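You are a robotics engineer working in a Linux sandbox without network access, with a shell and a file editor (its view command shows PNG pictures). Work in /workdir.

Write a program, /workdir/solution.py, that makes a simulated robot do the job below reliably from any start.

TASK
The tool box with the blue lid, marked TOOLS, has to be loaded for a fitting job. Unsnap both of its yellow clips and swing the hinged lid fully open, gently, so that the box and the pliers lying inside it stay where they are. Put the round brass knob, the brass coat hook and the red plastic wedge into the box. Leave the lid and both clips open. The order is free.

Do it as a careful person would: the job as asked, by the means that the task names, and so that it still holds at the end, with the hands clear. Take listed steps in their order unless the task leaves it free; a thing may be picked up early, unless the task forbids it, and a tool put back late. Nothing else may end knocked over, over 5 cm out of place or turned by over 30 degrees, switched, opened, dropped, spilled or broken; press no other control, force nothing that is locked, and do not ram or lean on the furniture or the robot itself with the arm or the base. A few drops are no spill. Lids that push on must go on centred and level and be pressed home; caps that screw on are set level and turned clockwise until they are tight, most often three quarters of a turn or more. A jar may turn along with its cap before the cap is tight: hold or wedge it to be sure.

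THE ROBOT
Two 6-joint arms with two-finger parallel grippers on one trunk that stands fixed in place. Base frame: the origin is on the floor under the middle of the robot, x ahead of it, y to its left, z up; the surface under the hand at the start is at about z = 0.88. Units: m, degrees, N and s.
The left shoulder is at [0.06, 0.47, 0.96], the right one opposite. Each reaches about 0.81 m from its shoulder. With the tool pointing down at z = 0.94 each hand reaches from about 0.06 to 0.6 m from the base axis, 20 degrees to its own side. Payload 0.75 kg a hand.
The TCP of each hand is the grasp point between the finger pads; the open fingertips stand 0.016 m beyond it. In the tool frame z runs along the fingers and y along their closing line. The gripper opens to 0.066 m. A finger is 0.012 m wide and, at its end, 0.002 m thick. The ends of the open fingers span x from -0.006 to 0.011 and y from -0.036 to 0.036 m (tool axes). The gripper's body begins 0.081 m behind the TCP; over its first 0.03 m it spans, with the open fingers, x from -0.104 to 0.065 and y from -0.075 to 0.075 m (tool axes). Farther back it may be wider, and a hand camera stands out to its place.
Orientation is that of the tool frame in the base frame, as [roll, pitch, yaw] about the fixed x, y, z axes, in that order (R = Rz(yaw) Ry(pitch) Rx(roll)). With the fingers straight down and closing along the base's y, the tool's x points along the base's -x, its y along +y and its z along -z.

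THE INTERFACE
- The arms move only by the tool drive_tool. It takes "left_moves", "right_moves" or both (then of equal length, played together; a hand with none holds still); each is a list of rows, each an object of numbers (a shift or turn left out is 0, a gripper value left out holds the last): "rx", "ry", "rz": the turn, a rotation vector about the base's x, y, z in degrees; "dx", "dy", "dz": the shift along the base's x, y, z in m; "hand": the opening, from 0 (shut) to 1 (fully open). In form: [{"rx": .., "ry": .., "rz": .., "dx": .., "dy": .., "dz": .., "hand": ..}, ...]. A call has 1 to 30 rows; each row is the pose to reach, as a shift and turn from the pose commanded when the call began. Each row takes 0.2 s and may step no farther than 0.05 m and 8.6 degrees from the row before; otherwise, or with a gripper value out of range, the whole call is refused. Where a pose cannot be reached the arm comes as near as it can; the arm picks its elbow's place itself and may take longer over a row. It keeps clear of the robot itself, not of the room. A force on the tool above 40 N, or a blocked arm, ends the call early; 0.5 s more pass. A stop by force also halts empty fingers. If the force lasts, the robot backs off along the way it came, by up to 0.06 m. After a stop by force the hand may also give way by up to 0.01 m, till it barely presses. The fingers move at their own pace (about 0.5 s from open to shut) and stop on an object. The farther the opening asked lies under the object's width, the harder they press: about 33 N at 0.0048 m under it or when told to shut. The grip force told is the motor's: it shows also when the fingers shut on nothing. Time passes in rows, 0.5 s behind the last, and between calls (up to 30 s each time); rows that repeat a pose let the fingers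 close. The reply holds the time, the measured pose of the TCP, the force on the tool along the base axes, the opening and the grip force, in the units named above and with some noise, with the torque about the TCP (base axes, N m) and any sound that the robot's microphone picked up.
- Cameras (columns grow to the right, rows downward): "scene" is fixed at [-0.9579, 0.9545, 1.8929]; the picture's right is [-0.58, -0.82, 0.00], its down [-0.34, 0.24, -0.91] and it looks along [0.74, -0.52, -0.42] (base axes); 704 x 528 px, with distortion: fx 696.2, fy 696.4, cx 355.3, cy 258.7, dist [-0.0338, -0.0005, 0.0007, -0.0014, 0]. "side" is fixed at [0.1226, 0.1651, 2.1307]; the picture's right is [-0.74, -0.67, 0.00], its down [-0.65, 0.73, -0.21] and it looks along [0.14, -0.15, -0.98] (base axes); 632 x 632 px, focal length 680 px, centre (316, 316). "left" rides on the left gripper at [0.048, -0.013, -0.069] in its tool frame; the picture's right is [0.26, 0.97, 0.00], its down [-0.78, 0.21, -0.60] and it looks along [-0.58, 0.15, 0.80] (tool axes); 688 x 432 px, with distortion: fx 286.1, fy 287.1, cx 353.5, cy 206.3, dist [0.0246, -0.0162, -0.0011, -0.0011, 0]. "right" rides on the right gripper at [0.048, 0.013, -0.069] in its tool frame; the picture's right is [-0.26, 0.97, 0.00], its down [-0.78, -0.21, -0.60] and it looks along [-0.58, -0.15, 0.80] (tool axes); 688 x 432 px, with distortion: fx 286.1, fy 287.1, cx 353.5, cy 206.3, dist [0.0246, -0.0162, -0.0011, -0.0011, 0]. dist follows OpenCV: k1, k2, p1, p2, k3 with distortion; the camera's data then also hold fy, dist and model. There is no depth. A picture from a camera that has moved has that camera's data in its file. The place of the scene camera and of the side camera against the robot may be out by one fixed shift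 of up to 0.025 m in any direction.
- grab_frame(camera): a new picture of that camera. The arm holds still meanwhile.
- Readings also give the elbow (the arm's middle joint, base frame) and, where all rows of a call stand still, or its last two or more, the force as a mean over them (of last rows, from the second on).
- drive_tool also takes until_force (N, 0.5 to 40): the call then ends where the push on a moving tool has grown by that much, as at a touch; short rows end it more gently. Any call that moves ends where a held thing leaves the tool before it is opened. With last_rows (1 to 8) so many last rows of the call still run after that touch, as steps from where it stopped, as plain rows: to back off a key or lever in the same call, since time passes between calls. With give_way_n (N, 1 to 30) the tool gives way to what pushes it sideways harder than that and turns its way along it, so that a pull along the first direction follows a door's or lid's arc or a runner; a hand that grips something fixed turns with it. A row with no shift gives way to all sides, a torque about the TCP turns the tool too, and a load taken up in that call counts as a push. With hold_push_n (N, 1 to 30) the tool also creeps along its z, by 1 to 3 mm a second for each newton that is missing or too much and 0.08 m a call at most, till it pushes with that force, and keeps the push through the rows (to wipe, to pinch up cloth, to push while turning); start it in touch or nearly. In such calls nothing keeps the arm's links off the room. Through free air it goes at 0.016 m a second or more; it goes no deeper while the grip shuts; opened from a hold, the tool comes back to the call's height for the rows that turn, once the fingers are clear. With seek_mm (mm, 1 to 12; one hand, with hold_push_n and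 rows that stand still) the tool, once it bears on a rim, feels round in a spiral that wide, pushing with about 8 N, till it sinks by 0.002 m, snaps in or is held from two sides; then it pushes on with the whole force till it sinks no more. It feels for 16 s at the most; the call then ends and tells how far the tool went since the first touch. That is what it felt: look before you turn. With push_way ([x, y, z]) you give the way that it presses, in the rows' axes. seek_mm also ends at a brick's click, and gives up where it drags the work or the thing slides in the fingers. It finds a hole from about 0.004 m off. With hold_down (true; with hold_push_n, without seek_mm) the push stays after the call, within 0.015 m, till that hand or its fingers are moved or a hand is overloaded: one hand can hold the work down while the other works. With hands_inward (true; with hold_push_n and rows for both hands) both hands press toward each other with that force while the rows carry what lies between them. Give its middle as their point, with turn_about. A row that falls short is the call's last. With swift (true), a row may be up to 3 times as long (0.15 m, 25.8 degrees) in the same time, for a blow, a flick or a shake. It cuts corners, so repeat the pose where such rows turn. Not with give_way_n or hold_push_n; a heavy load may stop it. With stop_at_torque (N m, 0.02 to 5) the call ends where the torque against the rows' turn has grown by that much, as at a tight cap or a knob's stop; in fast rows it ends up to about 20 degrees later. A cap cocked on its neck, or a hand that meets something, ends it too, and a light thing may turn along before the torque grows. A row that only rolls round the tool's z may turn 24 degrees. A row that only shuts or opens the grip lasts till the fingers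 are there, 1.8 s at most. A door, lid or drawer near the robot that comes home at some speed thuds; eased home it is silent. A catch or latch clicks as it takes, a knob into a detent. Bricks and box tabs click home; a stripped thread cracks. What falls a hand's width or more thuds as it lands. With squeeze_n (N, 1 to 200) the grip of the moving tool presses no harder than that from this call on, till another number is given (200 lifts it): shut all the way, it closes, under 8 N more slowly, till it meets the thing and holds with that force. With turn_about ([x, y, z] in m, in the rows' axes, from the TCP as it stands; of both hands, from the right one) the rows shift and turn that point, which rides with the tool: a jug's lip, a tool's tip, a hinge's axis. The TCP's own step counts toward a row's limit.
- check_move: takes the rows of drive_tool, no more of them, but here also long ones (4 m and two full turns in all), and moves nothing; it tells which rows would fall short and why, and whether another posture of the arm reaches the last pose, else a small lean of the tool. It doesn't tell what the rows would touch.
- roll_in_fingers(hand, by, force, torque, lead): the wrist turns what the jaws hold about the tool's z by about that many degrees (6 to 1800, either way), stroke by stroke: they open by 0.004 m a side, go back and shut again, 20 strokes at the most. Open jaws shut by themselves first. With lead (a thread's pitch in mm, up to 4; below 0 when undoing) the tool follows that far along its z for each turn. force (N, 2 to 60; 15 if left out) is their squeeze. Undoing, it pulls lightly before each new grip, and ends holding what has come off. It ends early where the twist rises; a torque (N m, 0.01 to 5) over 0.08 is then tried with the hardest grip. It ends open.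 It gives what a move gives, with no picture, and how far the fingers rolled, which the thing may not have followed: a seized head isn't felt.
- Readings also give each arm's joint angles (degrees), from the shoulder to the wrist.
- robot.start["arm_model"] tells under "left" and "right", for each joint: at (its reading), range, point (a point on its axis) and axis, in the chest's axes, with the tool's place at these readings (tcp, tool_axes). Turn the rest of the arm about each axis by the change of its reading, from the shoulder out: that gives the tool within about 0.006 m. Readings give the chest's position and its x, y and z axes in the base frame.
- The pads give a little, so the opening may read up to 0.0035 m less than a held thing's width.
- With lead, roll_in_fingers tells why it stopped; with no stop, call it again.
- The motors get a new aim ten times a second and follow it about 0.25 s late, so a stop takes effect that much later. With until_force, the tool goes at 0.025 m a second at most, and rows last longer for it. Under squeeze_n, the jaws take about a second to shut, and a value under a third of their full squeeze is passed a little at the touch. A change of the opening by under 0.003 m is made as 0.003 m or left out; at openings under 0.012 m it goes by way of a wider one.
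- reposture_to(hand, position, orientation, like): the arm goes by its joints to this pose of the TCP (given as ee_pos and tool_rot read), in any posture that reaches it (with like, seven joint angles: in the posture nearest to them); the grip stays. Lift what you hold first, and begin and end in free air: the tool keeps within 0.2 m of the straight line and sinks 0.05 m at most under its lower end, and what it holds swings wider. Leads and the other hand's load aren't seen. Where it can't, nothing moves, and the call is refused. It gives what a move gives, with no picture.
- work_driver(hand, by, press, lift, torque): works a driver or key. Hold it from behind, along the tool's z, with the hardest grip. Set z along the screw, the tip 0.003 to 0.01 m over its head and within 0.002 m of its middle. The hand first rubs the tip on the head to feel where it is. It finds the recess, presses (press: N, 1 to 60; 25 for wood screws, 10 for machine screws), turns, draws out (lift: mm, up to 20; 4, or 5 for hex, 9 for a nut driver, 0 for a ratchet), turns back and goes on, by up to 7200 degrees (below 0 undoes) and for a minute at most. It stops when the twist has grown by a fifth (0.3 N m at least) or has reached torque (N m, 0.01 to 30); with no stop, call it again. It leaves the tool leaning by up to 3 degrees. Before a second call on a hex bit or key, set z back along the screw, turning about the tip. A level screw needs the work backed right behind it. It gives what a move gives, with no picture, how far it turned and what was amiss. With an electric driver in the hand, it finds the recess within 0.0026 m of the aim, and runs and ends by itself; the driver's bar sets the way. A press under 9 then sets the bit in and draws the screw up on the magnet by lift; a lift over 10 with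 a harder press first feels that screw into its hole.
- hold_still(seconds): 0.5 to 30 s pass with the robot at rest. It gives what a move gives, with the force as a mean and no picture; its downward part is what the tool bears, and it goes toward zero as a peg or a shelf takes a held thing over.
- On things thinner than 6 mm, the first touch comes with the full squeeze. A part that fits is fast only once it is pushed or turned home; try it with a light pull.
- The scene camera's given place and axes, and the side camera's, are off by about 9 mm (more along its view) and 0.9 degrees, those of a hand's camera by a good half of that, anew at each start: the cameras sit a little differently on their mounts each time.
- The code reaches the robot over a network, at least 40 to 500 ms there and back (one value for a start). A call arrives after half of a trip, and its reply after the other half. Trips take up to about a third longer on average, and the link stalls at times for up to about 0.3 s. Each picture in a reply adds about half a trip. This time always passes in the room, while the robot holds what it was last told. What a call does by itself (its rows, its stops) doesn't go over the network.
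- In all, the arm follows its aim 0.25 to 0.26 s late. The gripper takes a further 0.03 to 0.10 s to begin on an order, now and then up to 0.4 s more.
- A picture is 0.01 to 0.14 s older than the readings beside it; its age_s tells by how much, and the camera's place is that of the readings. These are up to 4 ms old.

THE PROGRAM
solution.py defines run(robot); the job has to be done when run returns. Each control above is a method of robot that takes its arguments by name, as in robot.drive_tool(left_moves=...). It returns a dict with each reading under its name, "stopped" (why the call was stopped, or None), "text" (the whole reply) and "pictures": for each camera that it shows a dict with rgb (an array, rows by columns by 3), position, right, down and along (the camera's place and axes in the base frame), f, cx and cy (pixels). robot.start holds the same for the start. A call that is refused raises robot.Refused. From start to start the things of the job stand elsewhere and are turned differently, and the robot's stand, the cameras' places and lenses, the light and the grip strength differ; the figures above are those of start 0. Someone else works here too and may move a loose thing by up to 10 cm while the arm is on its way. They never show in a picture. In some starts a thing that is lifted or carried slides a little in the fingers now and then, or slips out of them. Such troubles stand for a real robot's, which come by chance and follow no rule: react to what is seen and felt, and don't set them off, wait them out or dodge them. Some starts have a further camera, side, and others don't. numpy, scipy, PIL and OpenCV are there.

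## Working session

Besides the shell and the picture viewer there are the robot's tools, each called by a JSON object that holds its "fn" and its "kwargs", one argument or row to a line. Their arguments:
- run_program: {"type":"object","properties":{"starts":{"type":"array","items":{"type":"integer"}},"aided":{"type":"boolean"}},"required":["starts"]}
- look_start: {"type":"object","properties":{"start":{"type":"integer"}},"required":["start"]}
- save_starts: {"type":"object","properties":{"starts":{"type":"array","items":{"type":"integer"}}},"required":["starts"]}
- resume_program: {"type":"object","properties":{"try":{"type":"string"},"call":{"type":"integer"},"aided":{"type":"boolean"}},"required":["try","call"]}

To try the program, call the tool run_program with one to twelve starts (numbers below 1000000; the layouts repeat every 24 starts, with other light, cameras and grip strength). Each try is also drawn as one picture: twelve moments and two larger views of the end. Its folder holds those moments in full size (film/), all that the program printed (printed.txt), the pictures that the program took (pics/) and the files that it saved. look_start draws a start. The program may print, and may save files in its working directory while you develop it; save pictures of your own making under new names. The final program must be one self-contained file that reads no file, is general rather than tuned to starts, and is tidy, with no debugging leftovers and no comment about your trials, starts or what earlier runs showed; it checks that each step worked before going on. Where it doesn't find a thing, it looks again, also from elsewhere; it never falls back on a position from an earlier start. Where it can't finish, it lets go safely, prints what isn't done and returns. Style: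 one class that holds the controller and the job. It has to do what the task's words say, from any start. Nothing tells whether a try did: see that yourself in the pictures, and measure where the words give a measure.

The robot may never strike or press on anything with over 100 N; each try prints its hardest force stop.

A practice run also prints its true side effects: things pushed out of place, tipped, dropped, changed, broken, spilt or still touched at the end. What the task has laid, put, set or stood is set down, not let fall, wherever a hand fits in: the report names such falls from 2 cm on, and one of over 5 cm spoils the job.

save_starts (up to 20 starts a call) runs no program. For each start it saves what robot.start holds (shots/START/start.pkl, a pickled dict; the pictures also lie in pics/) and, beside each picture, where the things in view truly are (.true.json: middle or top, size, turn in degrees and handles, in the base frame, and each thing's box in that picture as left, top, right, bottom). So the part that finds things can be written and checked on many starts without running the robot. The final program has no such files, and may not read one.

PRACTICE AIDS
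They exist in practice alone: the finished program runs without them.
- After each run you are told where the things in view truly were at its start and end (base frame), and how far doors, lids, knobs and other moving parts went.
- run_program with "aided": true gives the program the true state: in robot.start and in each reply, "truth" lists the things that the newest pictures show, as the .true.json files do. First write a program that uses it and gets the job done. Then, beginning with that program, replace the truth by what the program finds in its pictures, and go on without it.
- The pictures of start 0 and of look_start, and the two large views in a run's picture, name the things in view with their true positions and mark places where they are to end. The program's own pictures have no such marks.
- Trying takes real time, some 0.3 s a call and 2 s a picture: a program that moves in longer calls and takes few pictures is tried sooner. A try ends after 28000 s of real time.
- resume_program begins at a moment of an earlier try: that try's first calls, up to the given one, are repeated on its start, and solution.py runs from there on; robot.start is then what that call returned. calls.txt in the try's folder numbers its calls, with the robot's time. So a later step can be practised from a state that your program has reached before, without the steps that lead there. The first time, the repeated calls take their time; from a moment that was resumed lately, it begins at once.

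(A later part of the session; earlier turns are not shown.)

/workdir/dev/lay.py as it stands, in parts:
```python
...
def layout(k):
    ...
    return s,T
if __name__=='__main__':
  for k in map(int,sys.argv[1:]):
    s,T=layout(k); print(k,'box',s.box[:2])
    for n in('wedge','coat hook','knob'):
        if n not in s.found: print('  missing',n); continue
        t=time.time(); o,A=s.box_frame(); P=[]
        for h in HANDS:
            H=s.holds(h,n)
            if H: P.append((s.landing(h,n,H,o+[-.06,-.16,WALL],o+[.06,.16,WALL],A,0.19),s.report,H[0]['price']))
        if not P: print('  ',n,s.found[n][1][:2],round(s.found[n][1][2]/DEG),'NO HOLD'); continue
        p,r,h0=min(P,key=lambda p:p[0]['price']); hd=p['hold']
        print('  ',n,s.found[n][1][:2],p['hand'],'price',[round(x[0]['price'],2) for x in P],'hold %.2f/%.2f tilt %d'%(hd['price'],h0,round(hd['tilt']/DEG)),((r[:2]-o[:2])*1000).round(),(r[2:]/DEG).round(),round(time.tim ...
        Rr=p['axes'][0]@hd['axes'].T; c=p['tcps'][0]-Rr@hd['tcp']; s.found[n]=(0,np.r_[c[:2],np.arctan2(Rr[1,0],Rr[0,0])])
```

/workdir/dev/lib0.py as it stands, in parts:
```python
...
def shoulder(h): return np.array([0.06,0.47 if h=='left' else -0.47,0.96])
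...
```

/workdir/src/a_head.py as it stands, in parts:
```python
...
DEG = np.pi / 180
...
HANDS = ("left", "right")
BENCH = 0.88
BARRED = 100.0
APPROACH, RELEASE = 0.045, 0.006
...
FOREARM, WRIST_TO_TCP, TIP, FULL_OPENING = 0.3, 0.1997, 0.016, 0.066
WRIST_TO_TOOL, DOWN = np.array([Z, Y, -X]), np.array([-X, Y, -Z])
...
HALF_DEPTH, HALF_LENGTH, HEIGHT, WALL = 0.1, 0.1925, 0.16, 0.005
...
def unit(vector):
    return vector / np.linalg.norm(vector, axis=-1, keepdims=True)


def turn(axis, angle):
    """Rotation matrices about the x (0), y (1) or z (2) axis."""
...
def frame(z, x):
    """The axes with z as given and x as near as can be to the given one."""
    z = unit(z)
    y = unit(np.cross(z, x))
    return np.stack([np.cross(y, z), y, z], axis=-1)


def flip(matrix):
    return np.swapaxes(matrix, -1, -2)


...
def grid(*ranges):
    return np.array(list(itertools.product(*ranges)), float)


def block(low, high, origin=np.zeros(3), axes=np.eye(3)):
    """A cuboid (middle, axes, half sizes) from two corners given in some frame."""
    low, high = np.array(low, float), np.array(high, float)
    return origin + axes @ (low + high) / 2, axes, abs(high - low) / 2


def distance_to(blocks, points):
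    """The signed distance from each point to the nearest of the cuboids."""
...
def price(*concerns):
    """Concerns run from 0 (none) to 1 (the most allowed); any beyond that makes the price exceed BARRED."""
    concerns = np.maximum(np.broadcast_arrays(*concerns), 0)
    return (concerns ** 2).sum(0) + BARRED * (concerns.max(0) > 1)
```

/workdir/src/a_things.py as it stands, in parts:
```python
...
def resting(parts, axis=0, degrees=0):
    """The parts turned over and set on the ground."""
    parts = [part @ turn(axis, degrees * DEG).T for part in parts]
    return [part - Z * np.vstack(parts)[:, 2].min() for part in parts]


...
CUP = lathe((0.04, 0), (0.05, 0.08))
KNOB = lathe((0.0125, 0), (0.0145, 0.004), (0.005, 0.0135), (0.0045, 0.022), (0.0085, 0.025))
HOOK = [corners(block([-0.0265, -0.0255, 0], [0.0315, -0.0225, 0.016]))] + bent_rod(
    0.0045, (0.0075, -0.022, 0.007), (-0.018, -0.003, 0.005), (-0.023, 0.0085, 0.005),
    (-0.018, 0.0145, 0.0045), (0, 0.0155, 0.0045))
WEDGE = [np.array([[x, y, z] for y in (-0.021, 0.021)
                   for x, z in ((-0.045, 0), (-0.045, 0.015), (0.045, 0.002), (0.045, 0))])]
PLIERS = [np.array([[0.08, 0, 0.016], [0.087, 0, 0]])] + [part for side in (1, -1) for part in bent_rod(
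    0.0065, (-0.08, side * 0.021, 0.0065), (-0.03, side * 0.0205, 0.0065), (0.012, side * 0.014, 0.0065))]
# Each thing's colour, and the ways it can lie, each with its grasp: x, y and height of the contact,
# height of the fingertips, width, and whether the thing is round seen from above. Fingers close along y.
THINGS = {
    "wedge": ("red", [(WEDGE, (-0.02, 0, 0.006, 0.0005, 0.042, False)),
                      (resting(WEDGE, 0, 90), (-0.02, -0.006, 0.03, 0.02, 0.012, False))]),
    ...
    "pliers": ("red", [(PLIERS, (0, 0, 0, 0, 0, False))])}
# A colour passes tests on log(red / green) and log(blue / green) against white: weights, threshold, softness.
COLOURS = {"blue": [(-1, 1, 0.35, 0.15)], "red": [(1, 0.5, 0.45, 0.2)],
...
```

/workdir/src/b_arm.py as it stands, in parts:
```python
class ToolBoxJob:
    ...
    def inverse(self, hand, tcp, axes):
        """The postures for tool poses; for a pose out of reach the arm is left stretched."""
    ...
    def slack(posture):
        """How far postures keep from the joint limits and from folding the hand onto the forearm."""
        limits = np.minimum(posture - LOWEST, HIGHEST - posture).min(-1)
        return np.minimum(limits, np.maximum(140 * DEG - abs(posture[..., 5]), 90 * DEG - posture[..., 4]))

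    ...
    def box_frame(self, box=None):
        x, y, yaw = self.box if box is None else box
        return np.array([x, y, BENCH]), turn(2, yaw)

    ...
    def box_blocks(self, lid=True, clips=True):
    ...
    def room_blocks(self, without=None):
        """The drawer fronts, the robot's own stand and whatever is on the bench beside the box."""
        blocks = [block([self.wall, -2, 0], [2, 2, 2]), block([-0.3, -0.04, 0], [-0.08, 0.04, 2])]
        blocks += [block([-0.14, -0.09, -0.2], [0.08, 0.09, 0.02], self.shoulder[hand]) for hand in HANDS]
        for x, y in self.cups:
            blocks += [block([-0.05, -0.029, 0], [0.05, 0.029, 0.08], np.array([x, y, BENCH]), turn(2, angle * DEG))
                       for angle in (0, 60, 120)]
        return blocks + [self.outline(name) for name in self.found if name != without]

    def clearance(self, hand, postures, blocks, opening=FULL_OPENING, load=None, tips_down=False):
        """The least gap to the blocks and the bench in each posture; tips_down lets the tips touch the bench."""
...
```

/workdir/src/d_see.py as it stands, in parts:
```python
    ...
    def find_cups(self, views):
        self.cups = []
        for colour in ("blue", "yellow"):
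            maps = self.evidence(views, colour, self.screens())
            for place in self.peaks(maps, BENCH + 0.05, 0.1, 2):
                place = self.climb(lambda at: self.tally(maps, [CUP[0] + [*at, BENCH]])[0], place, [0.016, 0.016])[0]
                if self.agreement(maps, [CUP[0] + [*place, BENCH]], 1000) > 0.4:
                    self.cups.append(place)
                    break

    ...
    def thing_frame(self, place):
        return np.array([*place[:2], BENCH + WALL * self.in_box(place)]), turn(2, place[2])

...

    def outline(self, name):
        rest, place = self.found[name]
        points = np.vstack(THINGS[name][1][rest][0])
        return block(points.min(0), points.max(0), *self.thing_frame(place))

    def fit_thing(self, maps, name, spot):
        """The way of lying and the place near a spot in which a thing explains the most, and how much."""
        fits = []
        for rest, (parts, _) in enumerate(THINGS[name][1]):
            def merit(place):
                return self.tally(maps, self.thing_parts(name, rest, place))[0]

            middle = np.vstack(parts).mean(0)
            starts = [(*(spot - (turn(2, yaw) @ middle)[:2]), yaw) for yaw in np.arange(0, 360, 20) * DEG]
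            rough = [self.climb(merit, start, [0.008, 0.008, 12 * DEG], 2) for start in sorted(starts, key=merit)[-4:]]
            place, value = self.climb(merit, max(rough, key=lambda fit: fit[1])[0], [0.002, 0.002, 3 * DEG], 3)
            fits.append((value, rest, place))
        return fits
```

```bash
cd /workdir && python3 - <<'E'
p='/workdir/src/a_things.py'; t=open(p).read()
t=t.replace("np.array([[0.08, 0, 0.016], [0.087, 0, 0]])","np.array([[0.02, -0.013, 0], [0.087, 0.013, 0.016]])")
t=t.replace("(WEDGE, (-0.02, 0, 0.006, 0.0005, 0.042, False))","(WEDGE, (-0.012, 0, 0.006, 0.0005, 0.042, False))")
open(p,'w').write(t)
p='/workdir/src/d_see.py'; t=open(p).read()
a=t.index('    def outline('); b=t.index('    def fit_thing')
t=t[:a]+'''    def thing_blocks(self, name):
        rest, place = self.found[name]
        return [block(part.min(0), part.max(0), *self.thing_frame(place)) for part in THINGS[name][1][rest][0]]

    def bulk(self, name):
        """Points all over the cuboid round a thing, in its own frame."""
        points = np.vstack(THINGS[name][1][self.found[name][0]][0])
        return grid(*map(np.linspace, points.min(0), points.max(0), (5, 3, 2)))

'''+t[b:]
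t=t.replace("[CUP[0] + [*place, BENCH]], 1000) > 0.4","[CUP[0] + [*place, BENCH]], 1) > -0.3")
open(p,'w').write(t)
p='/workdir/src/b_arm.py'; t=open(p).read()
t=t.replace("return blocks + [self.outline(name) for name in self.found if name != without]","return blocks + [cuboid for name in self.found if name != without for cuboid in self.thing_blocks(name)]")
open(p,'w').write(t)
E
cat > src/e_plan.py <<'E'

    # ---------------------------------------------------------------- planning

    def strain(self, hand, name, tcps, tools, opening):
        """The price of paths, on which a thing is handled, for coming near the joint limits or anything else."""
        paths, blocks = self.inverse(hand, tcps, tools), self.room_blocks(without=name) + self.box_blocks()
        cost = price((8 * DEG - self.slack(paths).min(1)) / (6.5 * DEG), abs(np.diff(paths, axis=1)).max((1, 2)))
        usable = cost < BARRED + 4
        gap = self.clearance(hand, paths[usable].reshape(-1, 6), blocks, opening, tips_down=True)
        cost[usable] += price((0.022 - gap.reshape(-1, paths.shape[1]).min(1)) / 0.016)
        return cost + 3 * BARRED * ~usable

    def holds(self, hand, name, place=None, press=False):
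        """The ways to grasp a thing, or to press on it, the cheapest first; TCP and tool axes are in its frame."""
        rest, place = self.found[name][0], self.found[name][1] if place is None else place
        x, y, height, tips, width, is_round, top = THINGS[name][1][rest][1]
        if press:
            height, tips, width = top, top, 0.0
        spin, tilt = DEG * grid(range(0, 360, 20 if is_round or press else 180), range(-50, 51, 5)).T
        tools = turn(2, spin) @ turn(1, tilt) @ DOWN
        depth = (height - tips - 0.006 * abs(np.sin(tilt))) / np.cos(tilt)
        tcps = [x, y, height] + (depth - TIP)[:, None] * tools[..., 2]
        origin, axes = self.thing_frame(place)
        points = origin + (tcps[:, None] - tools[:, None, :, 2] * [[0], [APPROACH]]) @ axes.T
        cost = self.strain(hand, name, points, (axes @ tools)[:, None], 0 if press else FULL_OPENING) + 0.3 * abs(tilt)
        loads = (self.bulk(name) - tcps[:, None]) @ tools
        return [{"price": cost[i], "hand": hand, "tilt": tilt[i], "tcp": tcps[i], "axes": tools[i], "width": width,
                 "load": loads[i]} for i in np.argsort(cost) if cost[i] < BARRED]

    def landing(self, name, holds):
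        """The best of the holds for setting a thing down on a free spot in the box, with the way up from there."""
        if not holds:
            return {"price": 9 * BARRED}
        hand, width, (origin, axes) = holds[0]["hand"], holds[0]["width"], self.box_frame()
        blocks, middle = self.room_blocks(without=name) + self.box_blocks(), self.bulk(name)[:, 2].mean()
        prices, tilts, loads = (np.array([hold[key] for hold in holds]) for key in ("price", "tilt", "load"))
        lowest = np.array([-0.075, -0.165, -2 * np.pi, -25 * DEG, -20 * DEG, 0])
        highest = np.array([0.075, 0.165, 2 * np.pi, 25 * DEG, 20 * DEG, 40 * DEG])

        def rate(chosen, values):
            x, y, yaw, pitch, roll, lean = values.T
            tool = turn(2, yaw) @ turn(0, roll) @ turn(1, tilts[chosen] + pitch) @ DOWN
            heights = (loads[chosen] @ flip(tool))[..., 2]
            tips = tool[:, 2] @ grid((-0.006, 0.006), (-width / 2, width / 2), (TIP,)).T
            hang = np.minimum(heights.min(1), tips.min(1))
            tcp = origin + np.c_[x, y, WALL + 0.002 - hang] @ axes.T
            rise = np.linspace(0, HEIGHT + 0.03, 5)[:, None]
            tcps = tcp[:, None] + rise * (tool[..., 2] / tool[:, 2:, 2])[:, None]
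            leaning = (unit(np.cross(Z, self.shoulder[hand] - tcp)) * lean[:, None])[:, None] * [[0], [0], [0], [0.5], [1]]
            tools = Rotation.from_rotvec(leaning.reshape(-1, 3)).as_matrix().reshape(-1, 5, 3, 3) @ tool[:, None]
            cost = prices[chosen] + self.strain(hand, name, tcps, tools, width + 2 * RELEASE)
            usable = cost < 3 * BARRED
            points = tcps[usable, :, None] + loads[chosen][usable, None] @ flip(tools[usable])
            points[:, 0, :, 2] = BENCH + 2 * WALL
            cost[usable] += price((0.015 - distance_to(blocks, points).min((1, 2))) / 0.014)
            drop = heights.mean(1) - hang - middle
            return cost + price(drop / 0.016, pitch ** 2 / 0.3, roll ** 2 / 0.2, lean / 2), tcps, tools

        odds = np.exp(prices.min() - prices)
        chosen = self.random.choice(len(holds), 5000, p=odds / odds.sum())
        values = self.random.uniform(lowest, highest, (5000, 6))
        for spread in (0.15, 0.1, 0.06, 0.04, 0.02, 0.01):
            best = np.argsort(rate(chosen, values)[0])[:int(400 * spread) + 4]
            copies = np.tile(best, 800 // len(best))
            varied = np.arange(len(copies)) >= len(best)
            noise = self.random.normal(0, spread, (len(copies), 6)) * [0.15, 0.15, 2, 1.3, 1, 1.4]
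            chosen, values = chosen[copies], np.clip(values[copies] + varied[:, None] * noise, lowest, highest)
            swap = varied & (self.random.random(len(chosen)) < 0.4)
            wanted = tilts[chosen[swap]] + self.random.normal(0, 2 * spread, swap.sum())
            chosen[swap] = (prices + 20 * abs(tilts - wanted[:, None])).argmin(1)
        cost, tcps, tools = rate(chosen, values)
        best = cost.argmin()
        self.report = values[best]
        return {"price": cost[best], "hold": holds[chosen[best]], "tcps": tcps[best], "axes": tools[best]}

    def shifting(self, name):
        """The best way to bring a thing to a handier place on the bench, carried or drawn by the fingertips."""
        place, bulk = self.found[name][1], self.bulk(name)
        blocks, front = self.room_blocks(without=name) + self.box_blocks(), min(place[0], self.box[0] - HALF_DEPTH - 0.06)
        length, way, spin = grid((0.05, 0.09, 0.14, 0.2), np.arange(0, 360, 30) * DEG, (0, 50 * DEG, -50 * DEG)).T
        shifts = np.c_[length * np.cos(way), length * np.sin(way), spin]
        places = place + shifts[:, None] * np.linspace(0, 1, 5)[:, None]
        origins, axes = places * [1, 1, 0] + Z * BENCH, turn(2, places[..., 2])
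        gaps = distance_to(blocks, origins[:, :, None] + bulk @ flip(axes)).min(2)
        ends = places[:, -1]
        on_bench = (ends[:, 0] >= front) & (abs(ends[:, 1] - self.box[1]) <= max(abs(place[1] - self.box[1]), 0.45))
        free = np.flatnonzero(on_bench & (gaps.min(1) >= min(gaps[0, 0] - 0.001, 0.008)) & (gaps[:, -1] > 0.015))
        moves = {}
        for hand, press in itertools.product(HANDS, (False, True)):
            for hold in self.holds(hand, name, press=press)[:20]:
                tcps, tools = (origins + axes @ hold["tcp"])[free], (axes @ hold["axes"])[free]
                cost = hold["price"] + self.strain(hand, name, tcps, tools, hold["width"]) + 4 * length[free]
                cost += press * (2 + BARRED * (spin[free] != 0))
                for i, *move in zip(free, cost, tcps, tools):
                    if move[0] < moves.get(i, {"price": BARRED})["price"]:
                        moves[i] = dict(zip(("price", "tcps", "axes"), move), hold=hold)
        plans = []
        for taker in HANDS:
            onward = {i: self.holds(taker, name, ends[i]) for i in moves}
            costs = {i: moves[i]["price"] + 3 * holds[0]["price"] for i, holds in onward.items() if holds}
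            if costs:
                i = min(costs, key=costs.get)
                plans.append(dict(moves[i], price=moves[i]["price"] + self.landing(name, onward[i])["price"], end=ends[i]))
        return min(plans, key=lambda plan: plan["price"], default={"price": 9 * BARRED})
E
python3 - <<'E'
p='/workdir/src/a_things.py'; t=open(p).read()
a=t.index("# Each thing's colour"); b=t.index('# A colour passes')
t=t[:a]+'''# Each thing's colour and the ways it can lie, each with its grasp, which closes along y: x, y and height of
# the contact, height of the fingertips, width, whether it is round seen from above, and its height there.
THINGS = {
    "wedge": ("red", [(WEDGE, (-0.012, 0, 0.006, 0.0005, 0.042, False, 0.01)),
                      (resting(WEDGE, 0, 90), (-0.02, -0.006, 0.03, 0.02, 0.012, False, 0.042))]),
    "coat hook": ("brass", [(HOOK, (-0.008, -0.003, 0.006, 0.0, 0.045, False, 0.007)),
                            (resting(HOOK, 0, 172), (-0.008, 0.002, 0.006, 0.0, 0.045, False, 0.007)),
                            (resting(HOOK, 0, 94), (-0.012, -0.006, 0.04, 0.022, 0.009, False, 0.045))]),
    "knob": ("brass", [(KNOB, (0, 0, 0.024, 0.012, 0.018, True, 0.024)),
                       (resting(KNOB, 1, 106), (0.004, 0, 0.014, 0.003, 0.03, False, 0.028)),
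                       (resting(KNOB, 1, 180), (0, 0, 0.02, 0.008, 0.03, True, 0.024))]),
    "pliers": ("red", [(PLIERS, None)])}
'''+t[b:]
open(p,'w').write(t)
p='/workdir/dev/lay.py'; t=open(p).read()
t=t[:t.index("if __name__")]+'''if __name__=='__main__':
  for k in map(int,sys.argv[1:]):
    s,T=layout(k); print(k,'box',s.box[:2])
    for n in('wedge','coat hook','knob'):
      for it in range(3):
        t=time.time(); P=[(s.landing(n,s.holds(h,n)),getattr(s,'report',0)) for h in HANDS]; p,r=min(P,key=lambda p:p[0]['price'])
        if p['price']>2.5:
            q=s.shifting(n)
            print('   SHIFT',n,s.found[n][1],round(float(p['price']),2),'->',round(float(q['price']),2),*((q['hold']['hand'],q['hold']['width'],round(q['hold']['tilt']/DEG),round(q['hold']['price'],2),q['end']-s.found[n][1]) if 'end' in q else ()),round(time.time()-t,1))
            if q['price']<p['price']: s.found[n]=(0,q['end']); continue
        if 'hold' not in p: break
        hd=p['hold']
        print('  ',n[:4],hd['hand'][0],'%.2f hold %.2f tilt %d'%(p['price'],hd['price'],round(hd['tilt']/DEG)),(r[:2]*1000).round(),(r[2:]/DEG).round(),round(time.time()-t,1))
        Rr=p['axes'][0]@hd['axes'].T; c=p['tcps'][0]-Rr@hd['tcp']; s.found[n]=(0,np.r_[c[:2],np.arctan2(Rr[1,0],Rr[0,0])]); break
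'''
open(p,'w').write(t)
E
(OMP_NUM_THREADS=1 timeout 550 python3 dev/lay.py $(seq 0 11) > dev/o1.txt 2>&1 &) ; OMP_NUM_THREADS=1 timeout 550 python3 dev/lay.py $(seq 12 23) > dev/o2.txt 2>&1; sleep 15; cat dev/o1.txt dev/o2.txt
```

```text
0 box [0.41 0.11]
   wedg r 2.18 hold 0.14 tilt -20 [  25. -121.] [ 47.   9. -15.  37.] 3.0
   coat l 0.28 hold 0.13 tilt 20 [ 21. 124.] [242.   2.  -0.  15.] 2.8
   knob r 0.75 hold 0.22 tilt -40 [ 52. -40.] [-308.    9.   -8.   17.] 2.5
1 box [ 0.41  -0.059]
   wedg r 0.89 hold 0.05 tilt 5 [   4. -133.] [132.   5.  11.  15.] 3.1
   coat l 0.64 hold 0.30 tilt 20 [ 36. 122.] [239.  -2.   9.  21.] 2.9
   knob r 0.29 hold 0.18 tilt -30 [-25. 117.] [-237.   -2.   -7.    5.] 2.6
2 box [ 0.41  -0.123]
   wedg r 1.45 hold 0.86 tilt -20 [-32. 117.] [127.  -6.   1.  21.] 3.3
   SHIFT coat hook [0.4    0.314  2.4086] 103.17 -> 2.25 left 0.045 5 0.05 [ 0.025  -0.0433  0.    ] 6.7
   coat l 1.82 hold 0.07 tilt 10 [ 43. 109.] [247.  -4.  20.  11.] 2.6
   knob r 0.32 hold 0.18 tilt -30 [  17. -125.] [-59.   3.  -6.  26.] 2.5
3 box [0.371 0.05 ]
   wedg r 2.12 hold 1.16 tilt 30 [  44. -135.] [-230.   -7.   -2.   20.] 2.6
   coat l 0.21 hold 0.05 tilt 5 [ -0. 120.] [-89.   7.   0.  25.] 2.7
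   knob r 0.36 hold 0.13 tilt -20 [ 53. -49.] [ 50.  -9. -10.   5.] 2.8
4 box [0.41  0.073]
   wedg r 1.02 hold 0.02 tilt 0 [  40. -117.] [-285.    0.  -19.   13.] 2.9
   coat l 0.52 hold 0.27 tilt 30 [ 13. 143.] [268.  -1.   6.  20.] 2.9
   knob r 0.63 hold 0.12 tilt -20 [ 57. -35.] [-309.  -14.   -9.   15.] 3.0
5 box [ 0.41  -0.127]
   SHIFT wedge [ 0.547  -0.481  -1.4661] 900.0 -> 3.83 right 0.0 30 0.37 [-0.09  0.    0.  ] 3.6
   wedg r 0.94 hold 0.07 tilt 10 [ -29. -126.] [109.  -2.  18.  35.] 3.4
   coat r 0.59 hold 0.51 tilt -35 [ -0. 122.] [90.  3.  0. 11.] 5.5
   knob r 0.21 hold 0.06 tilt 5 [  22. -115.] [-238.    6.   -4.   10.] 2.9
6 box [ 0.41  -0.057]
   wedg r 0.74 hold 0.05 tilt 5 [   1. -135.] [-316.    0.  -16.   11.] 3.3
   coat l 0.87 hold 0.10 tilt 15 [ 38. 128.] [-120.    6.    9.   29.] 2.7
   knob r 0.33 hold 0.18 tilt -30 [-24. 125.] [122.  -5.  -9.  16.] 2.6
7 box [0.41  0.094]
   wedg r 1.27 hold 0.02 tilt 0 [  43. -110.] [-270.   -0.  -20.   17.] 2.8
   coat l 0.36 hold 0.22 tilt 5 [  1. 119.] [270.   6.   1.  20.] 3.0
   knob r 0.92 hold 0.14 tilt -25 [-38. -49.] [-255.   -3.   11.   12.] 2.5
8 box [ 0.351 -0.05 ]
   wedg r 0.72 hold 0.12 tilt -20 [  27. -117.] [310.  -4.   0.  29.] 3.2
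   coat l 0.31 hold 0.08 tilt 10 [ -1. 116.] [-90.  -1.  -0.  29.] 2.6
   knob r 0.49 hold 0.14 tilt 20 [ -26. -139.] [52.  1. -6. 23.] 2.6
9 box [0.372 0.05 ]
   wedg r 1.19 hold 0.27 tilt 10 [  29. -130.] [ 62.  -2. -18.  18.] 3.4
   coat l 0.26 hold 0.08 tilt 10 [  4. 120.] [268.   3.   2.  30.] 3.0
   knob r 0.36 hold 0.05 tilt -5 [ -19. -113.] [-311.   11.    1.   19.] 2.8
10 box [ 0.505 -0.2  ]
   SHIFT wedge [ 0.592  -0.609   1.3614] 900.0 -> 3.15 right 0.0 30 0.17 [-0.09  0.    0.  ] 3.4
   wedg r 0.73 hold 0.07 tilt 10 [   1. -133.] [-230.   -0.   12.   14.] 3.2
   coat r 0.22 hold 0.15 tilt 20 [ -1. 121.] [-89.   0.  -0.   9.] 5.3
   knob r 0.32 hold 0.15 tilt -25 [  43. -100.] [-52.  -5.   4.   2.] 3.2
11 box [ 0.41  -0.099]
   wedg r 1.26 hold 0.75 tilt -30 [  29. -116.] [307.   1.  -2.  21.] 3.3
   coat l 1.60 hold 0.05 tilt -5 [ 24. 125.] [-45.  -3.  18.  25.] 2.9
   knob r 0.28 hold 0.16 tilt 25 [-19. 139.] [297.   5.   5.   4.] 3.1
12 box [ 0.41  -0.124]
   wedg r 0.55 hold 0.10 tilt 15 [-19. 135.] [314.  -1.   9.  14.] 3.3
   SHIFT coat hook [0.422  0.301  1.4137] 103.45 -> 103.72 left 0.045 0 0.02 [0.0433 0.025  0.    ] 6.0
   coat l 103.45 hold 0.24 tilt -40 [27. 70.] [304.  18.   1.  25.] 6.0
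   knob r 0.20 hold 0.15 tilt 20 [  10. -124.] [117.  -2.   3.  10.] 2.6
13 box [0.41  0.087]
   SHIFT wedge [ 0.484  -0.212  -0.0349] 900.0 -> 4.17 right 0.0 20 0.13 [ 0.   -0.05  0.  ] 3.1
   wedg r 2.31 hold 0.17 tilt -30 [  22. -120.] [ 13.  12. -14.  16.] 3.1
   coat l 0.22 hold 0.05 tilt 5 [ -1. 121.] [-89.   7.  -1.  17.] 3.0
   knob r 0.58 hold 0.20 tilt -35 [ 53. -61.] [ 50.   7. -11.  28.] 2.5
14 box [ 0.41  -0.061]
   wedg r 0.82 hold 0.10 tilt 15 [   2. -123.] [-270.   -2.   -1.   32.] 3.3
   coat l 0.50 hold 0.07 tilt 10 [ 33. 117.] [-117.    5.   10.   18.] 2.7
   knob r 0.28 hold 0.14 tilt -20 [-22. 118.] [121.  -8.  -4.  14.] 2.5
15 box [0.41  0.089]
   wedg r 1.75 hold 0.10 tilt -15 [  39. -121.] [ 46.   4. -17.  19.] 2.7
   coat l 0.24 hold 0.05 tilt 5 [  4. 120.] [269.   5.   1.  14.] 2.8
   knob r 0.43 hold 0.20 tilt -35 [ 51. -53.] [-310.    5.   -9.    3.] 2.5
16 box [ 0.41  -0.138]
   SHIFT wedge [ 0.536  -0.571  -3.0194] 900.0 -> 4.71 right 0.0 35 0.34 [-0.1212  0.07    0.    ] 3.5
   wedg r 1.02 hold 0.45 tilt 10 [  25. -119.] [-233.    4.   -1.    0.] 3.4
   SHIFT coat hook [ 0.452   0.236  -0.8901] 103.02 -> 1.41 left 0.045 0 0.02 [-0.2     0.     -0.8727] 8.3
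   coat r 0.56 hold 0.46 tilt -45 [ -0. 135.] [-270.    5.   -0.    8.] 4.2
   knob r 0.41 hold 0.16 tilt -20 [ 51. 111.] [-310.  -10.   -8.   12.] 2.6
17 box [ 0.41  -0.044]
   wedg r 0.70 hold 0.09 tilt 15 [  30. -118.] [-229.    4.    3.    8.] 2.8
   coat l 0.41 hold 0.05 tilt 5 [ 13. 117.] [-92.   3.   6.  23.] 2.5
   knob r 0.56 hold 0.26 tilt -45 [ 54. -51.] [-309.   12.   -8.    1.] 2.7
18 box [ 0.41  -0.088]
   wedg r 0.73 hold 0.19 tilt -30 [  41. -135.] [308.  -4.  -1.  17.] 3.0
   coat l 0.71 hold 0.10 tilt 15 [ 39. 116.] [-120.    0.   14.   14.] 2.4
   knob r 0.28 hold 0.18 tilt 30 [ -9. 140.] [-65.  -4.   7.  15.] 2.8
19 box [ 0.46  -0.123]
   wedg r 0.79 hold 0.10 tilt 5 [   0. -135.] [-316.    1.  -16.   11.] 3.0
   SHIFT coat hook [ 0.451   0.165  -3.0194] 104.27 -> 104.1 left 0.045 -50 0.8 [0.   0.05 0.  ] 4.8
   SHIFT coat hook [ 0.451   0.215  -3.0194] 102.53 -> 1.63 left 0.045 10 0.07 [-0.14    0.      0.8727] 8.7
   coat r 0.89 hold 0.67 tilt -45 [  4. 134.] [-273.   10.    0.    1.] 5.0
   knob r 0.41 hold 0.14 tilt -20 [ 53. -32.] [-51.  -8.  12.  16.] 2.7
20 box [ 0.41  -0.082]
   wedg r 0.48 hold 0.18 tilt 30 [ -0. 137.] [-90.   1.  -0.   7.] 2.9
   SHIFT coat hook [0.396  0.209  2.9322] 104.01 -> 2.44 left 0.045 -45 0.31 [-0.14    0.      0.8727] 7.5
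   coat r 1.48 hold 1.02 tilt -50 [  44. -130.] [306.  11.  -2.  14.] 4.6
   knob r 0.19 hold 0.08 tilt 10 [  -5. -121.] [116.   1.   8.  12.] 3.0
21 box [0.41  0.097]
   SHIFT wedge [ 0.549  -0.295  -0.1745] 2.53 -> 2.37 right 0.042 30 0.17 [-0.05  0.    0.  ] 5.6
   wedg r 1.69 hold 0.02 tilt 0 [  40. -115.] [-295.   -6.  -19.    9.] 2.9
   coat l 0.45 hold 0.31 tilt 30 [ -0. 137.] [271.  -3.   1.  19.] 2.6
   knob r 0.38 hold 0.15 tilt -25 [ 53. -49.] [ 50.  -3. -11.   5.] 2.7
22 box [0.41  0.072]
   wedg r 2.14 hold 0.22 tilt -40 [  23. -126.] [-29.  16.  -2.  37.] 3.0
   coat l 0.27 hold 0.10 tilt 15 [ 18. 126.] [241.   3.  -0.  21.] 3.1
   knob r 0.39 hold 0.15 tilt -25 [ 55. -41.] [51. -7. -9.  6.] 3.1
23 box [0.41  0.083]
   wedg r 1.05 hold 0.02 tilt 0 [  41. -116.] [-284.    0.  -19.   17.] 3.4
   coat l 0.26 hold 0.13 tilt 20 [ -1. 137.] [-90.   2.  -0.  17.] 3.0
   knob r 0.65 hold 0.18 tilt -30 [ 59. -30.] [-312.   -5.   -7.   24.] 2.9
```

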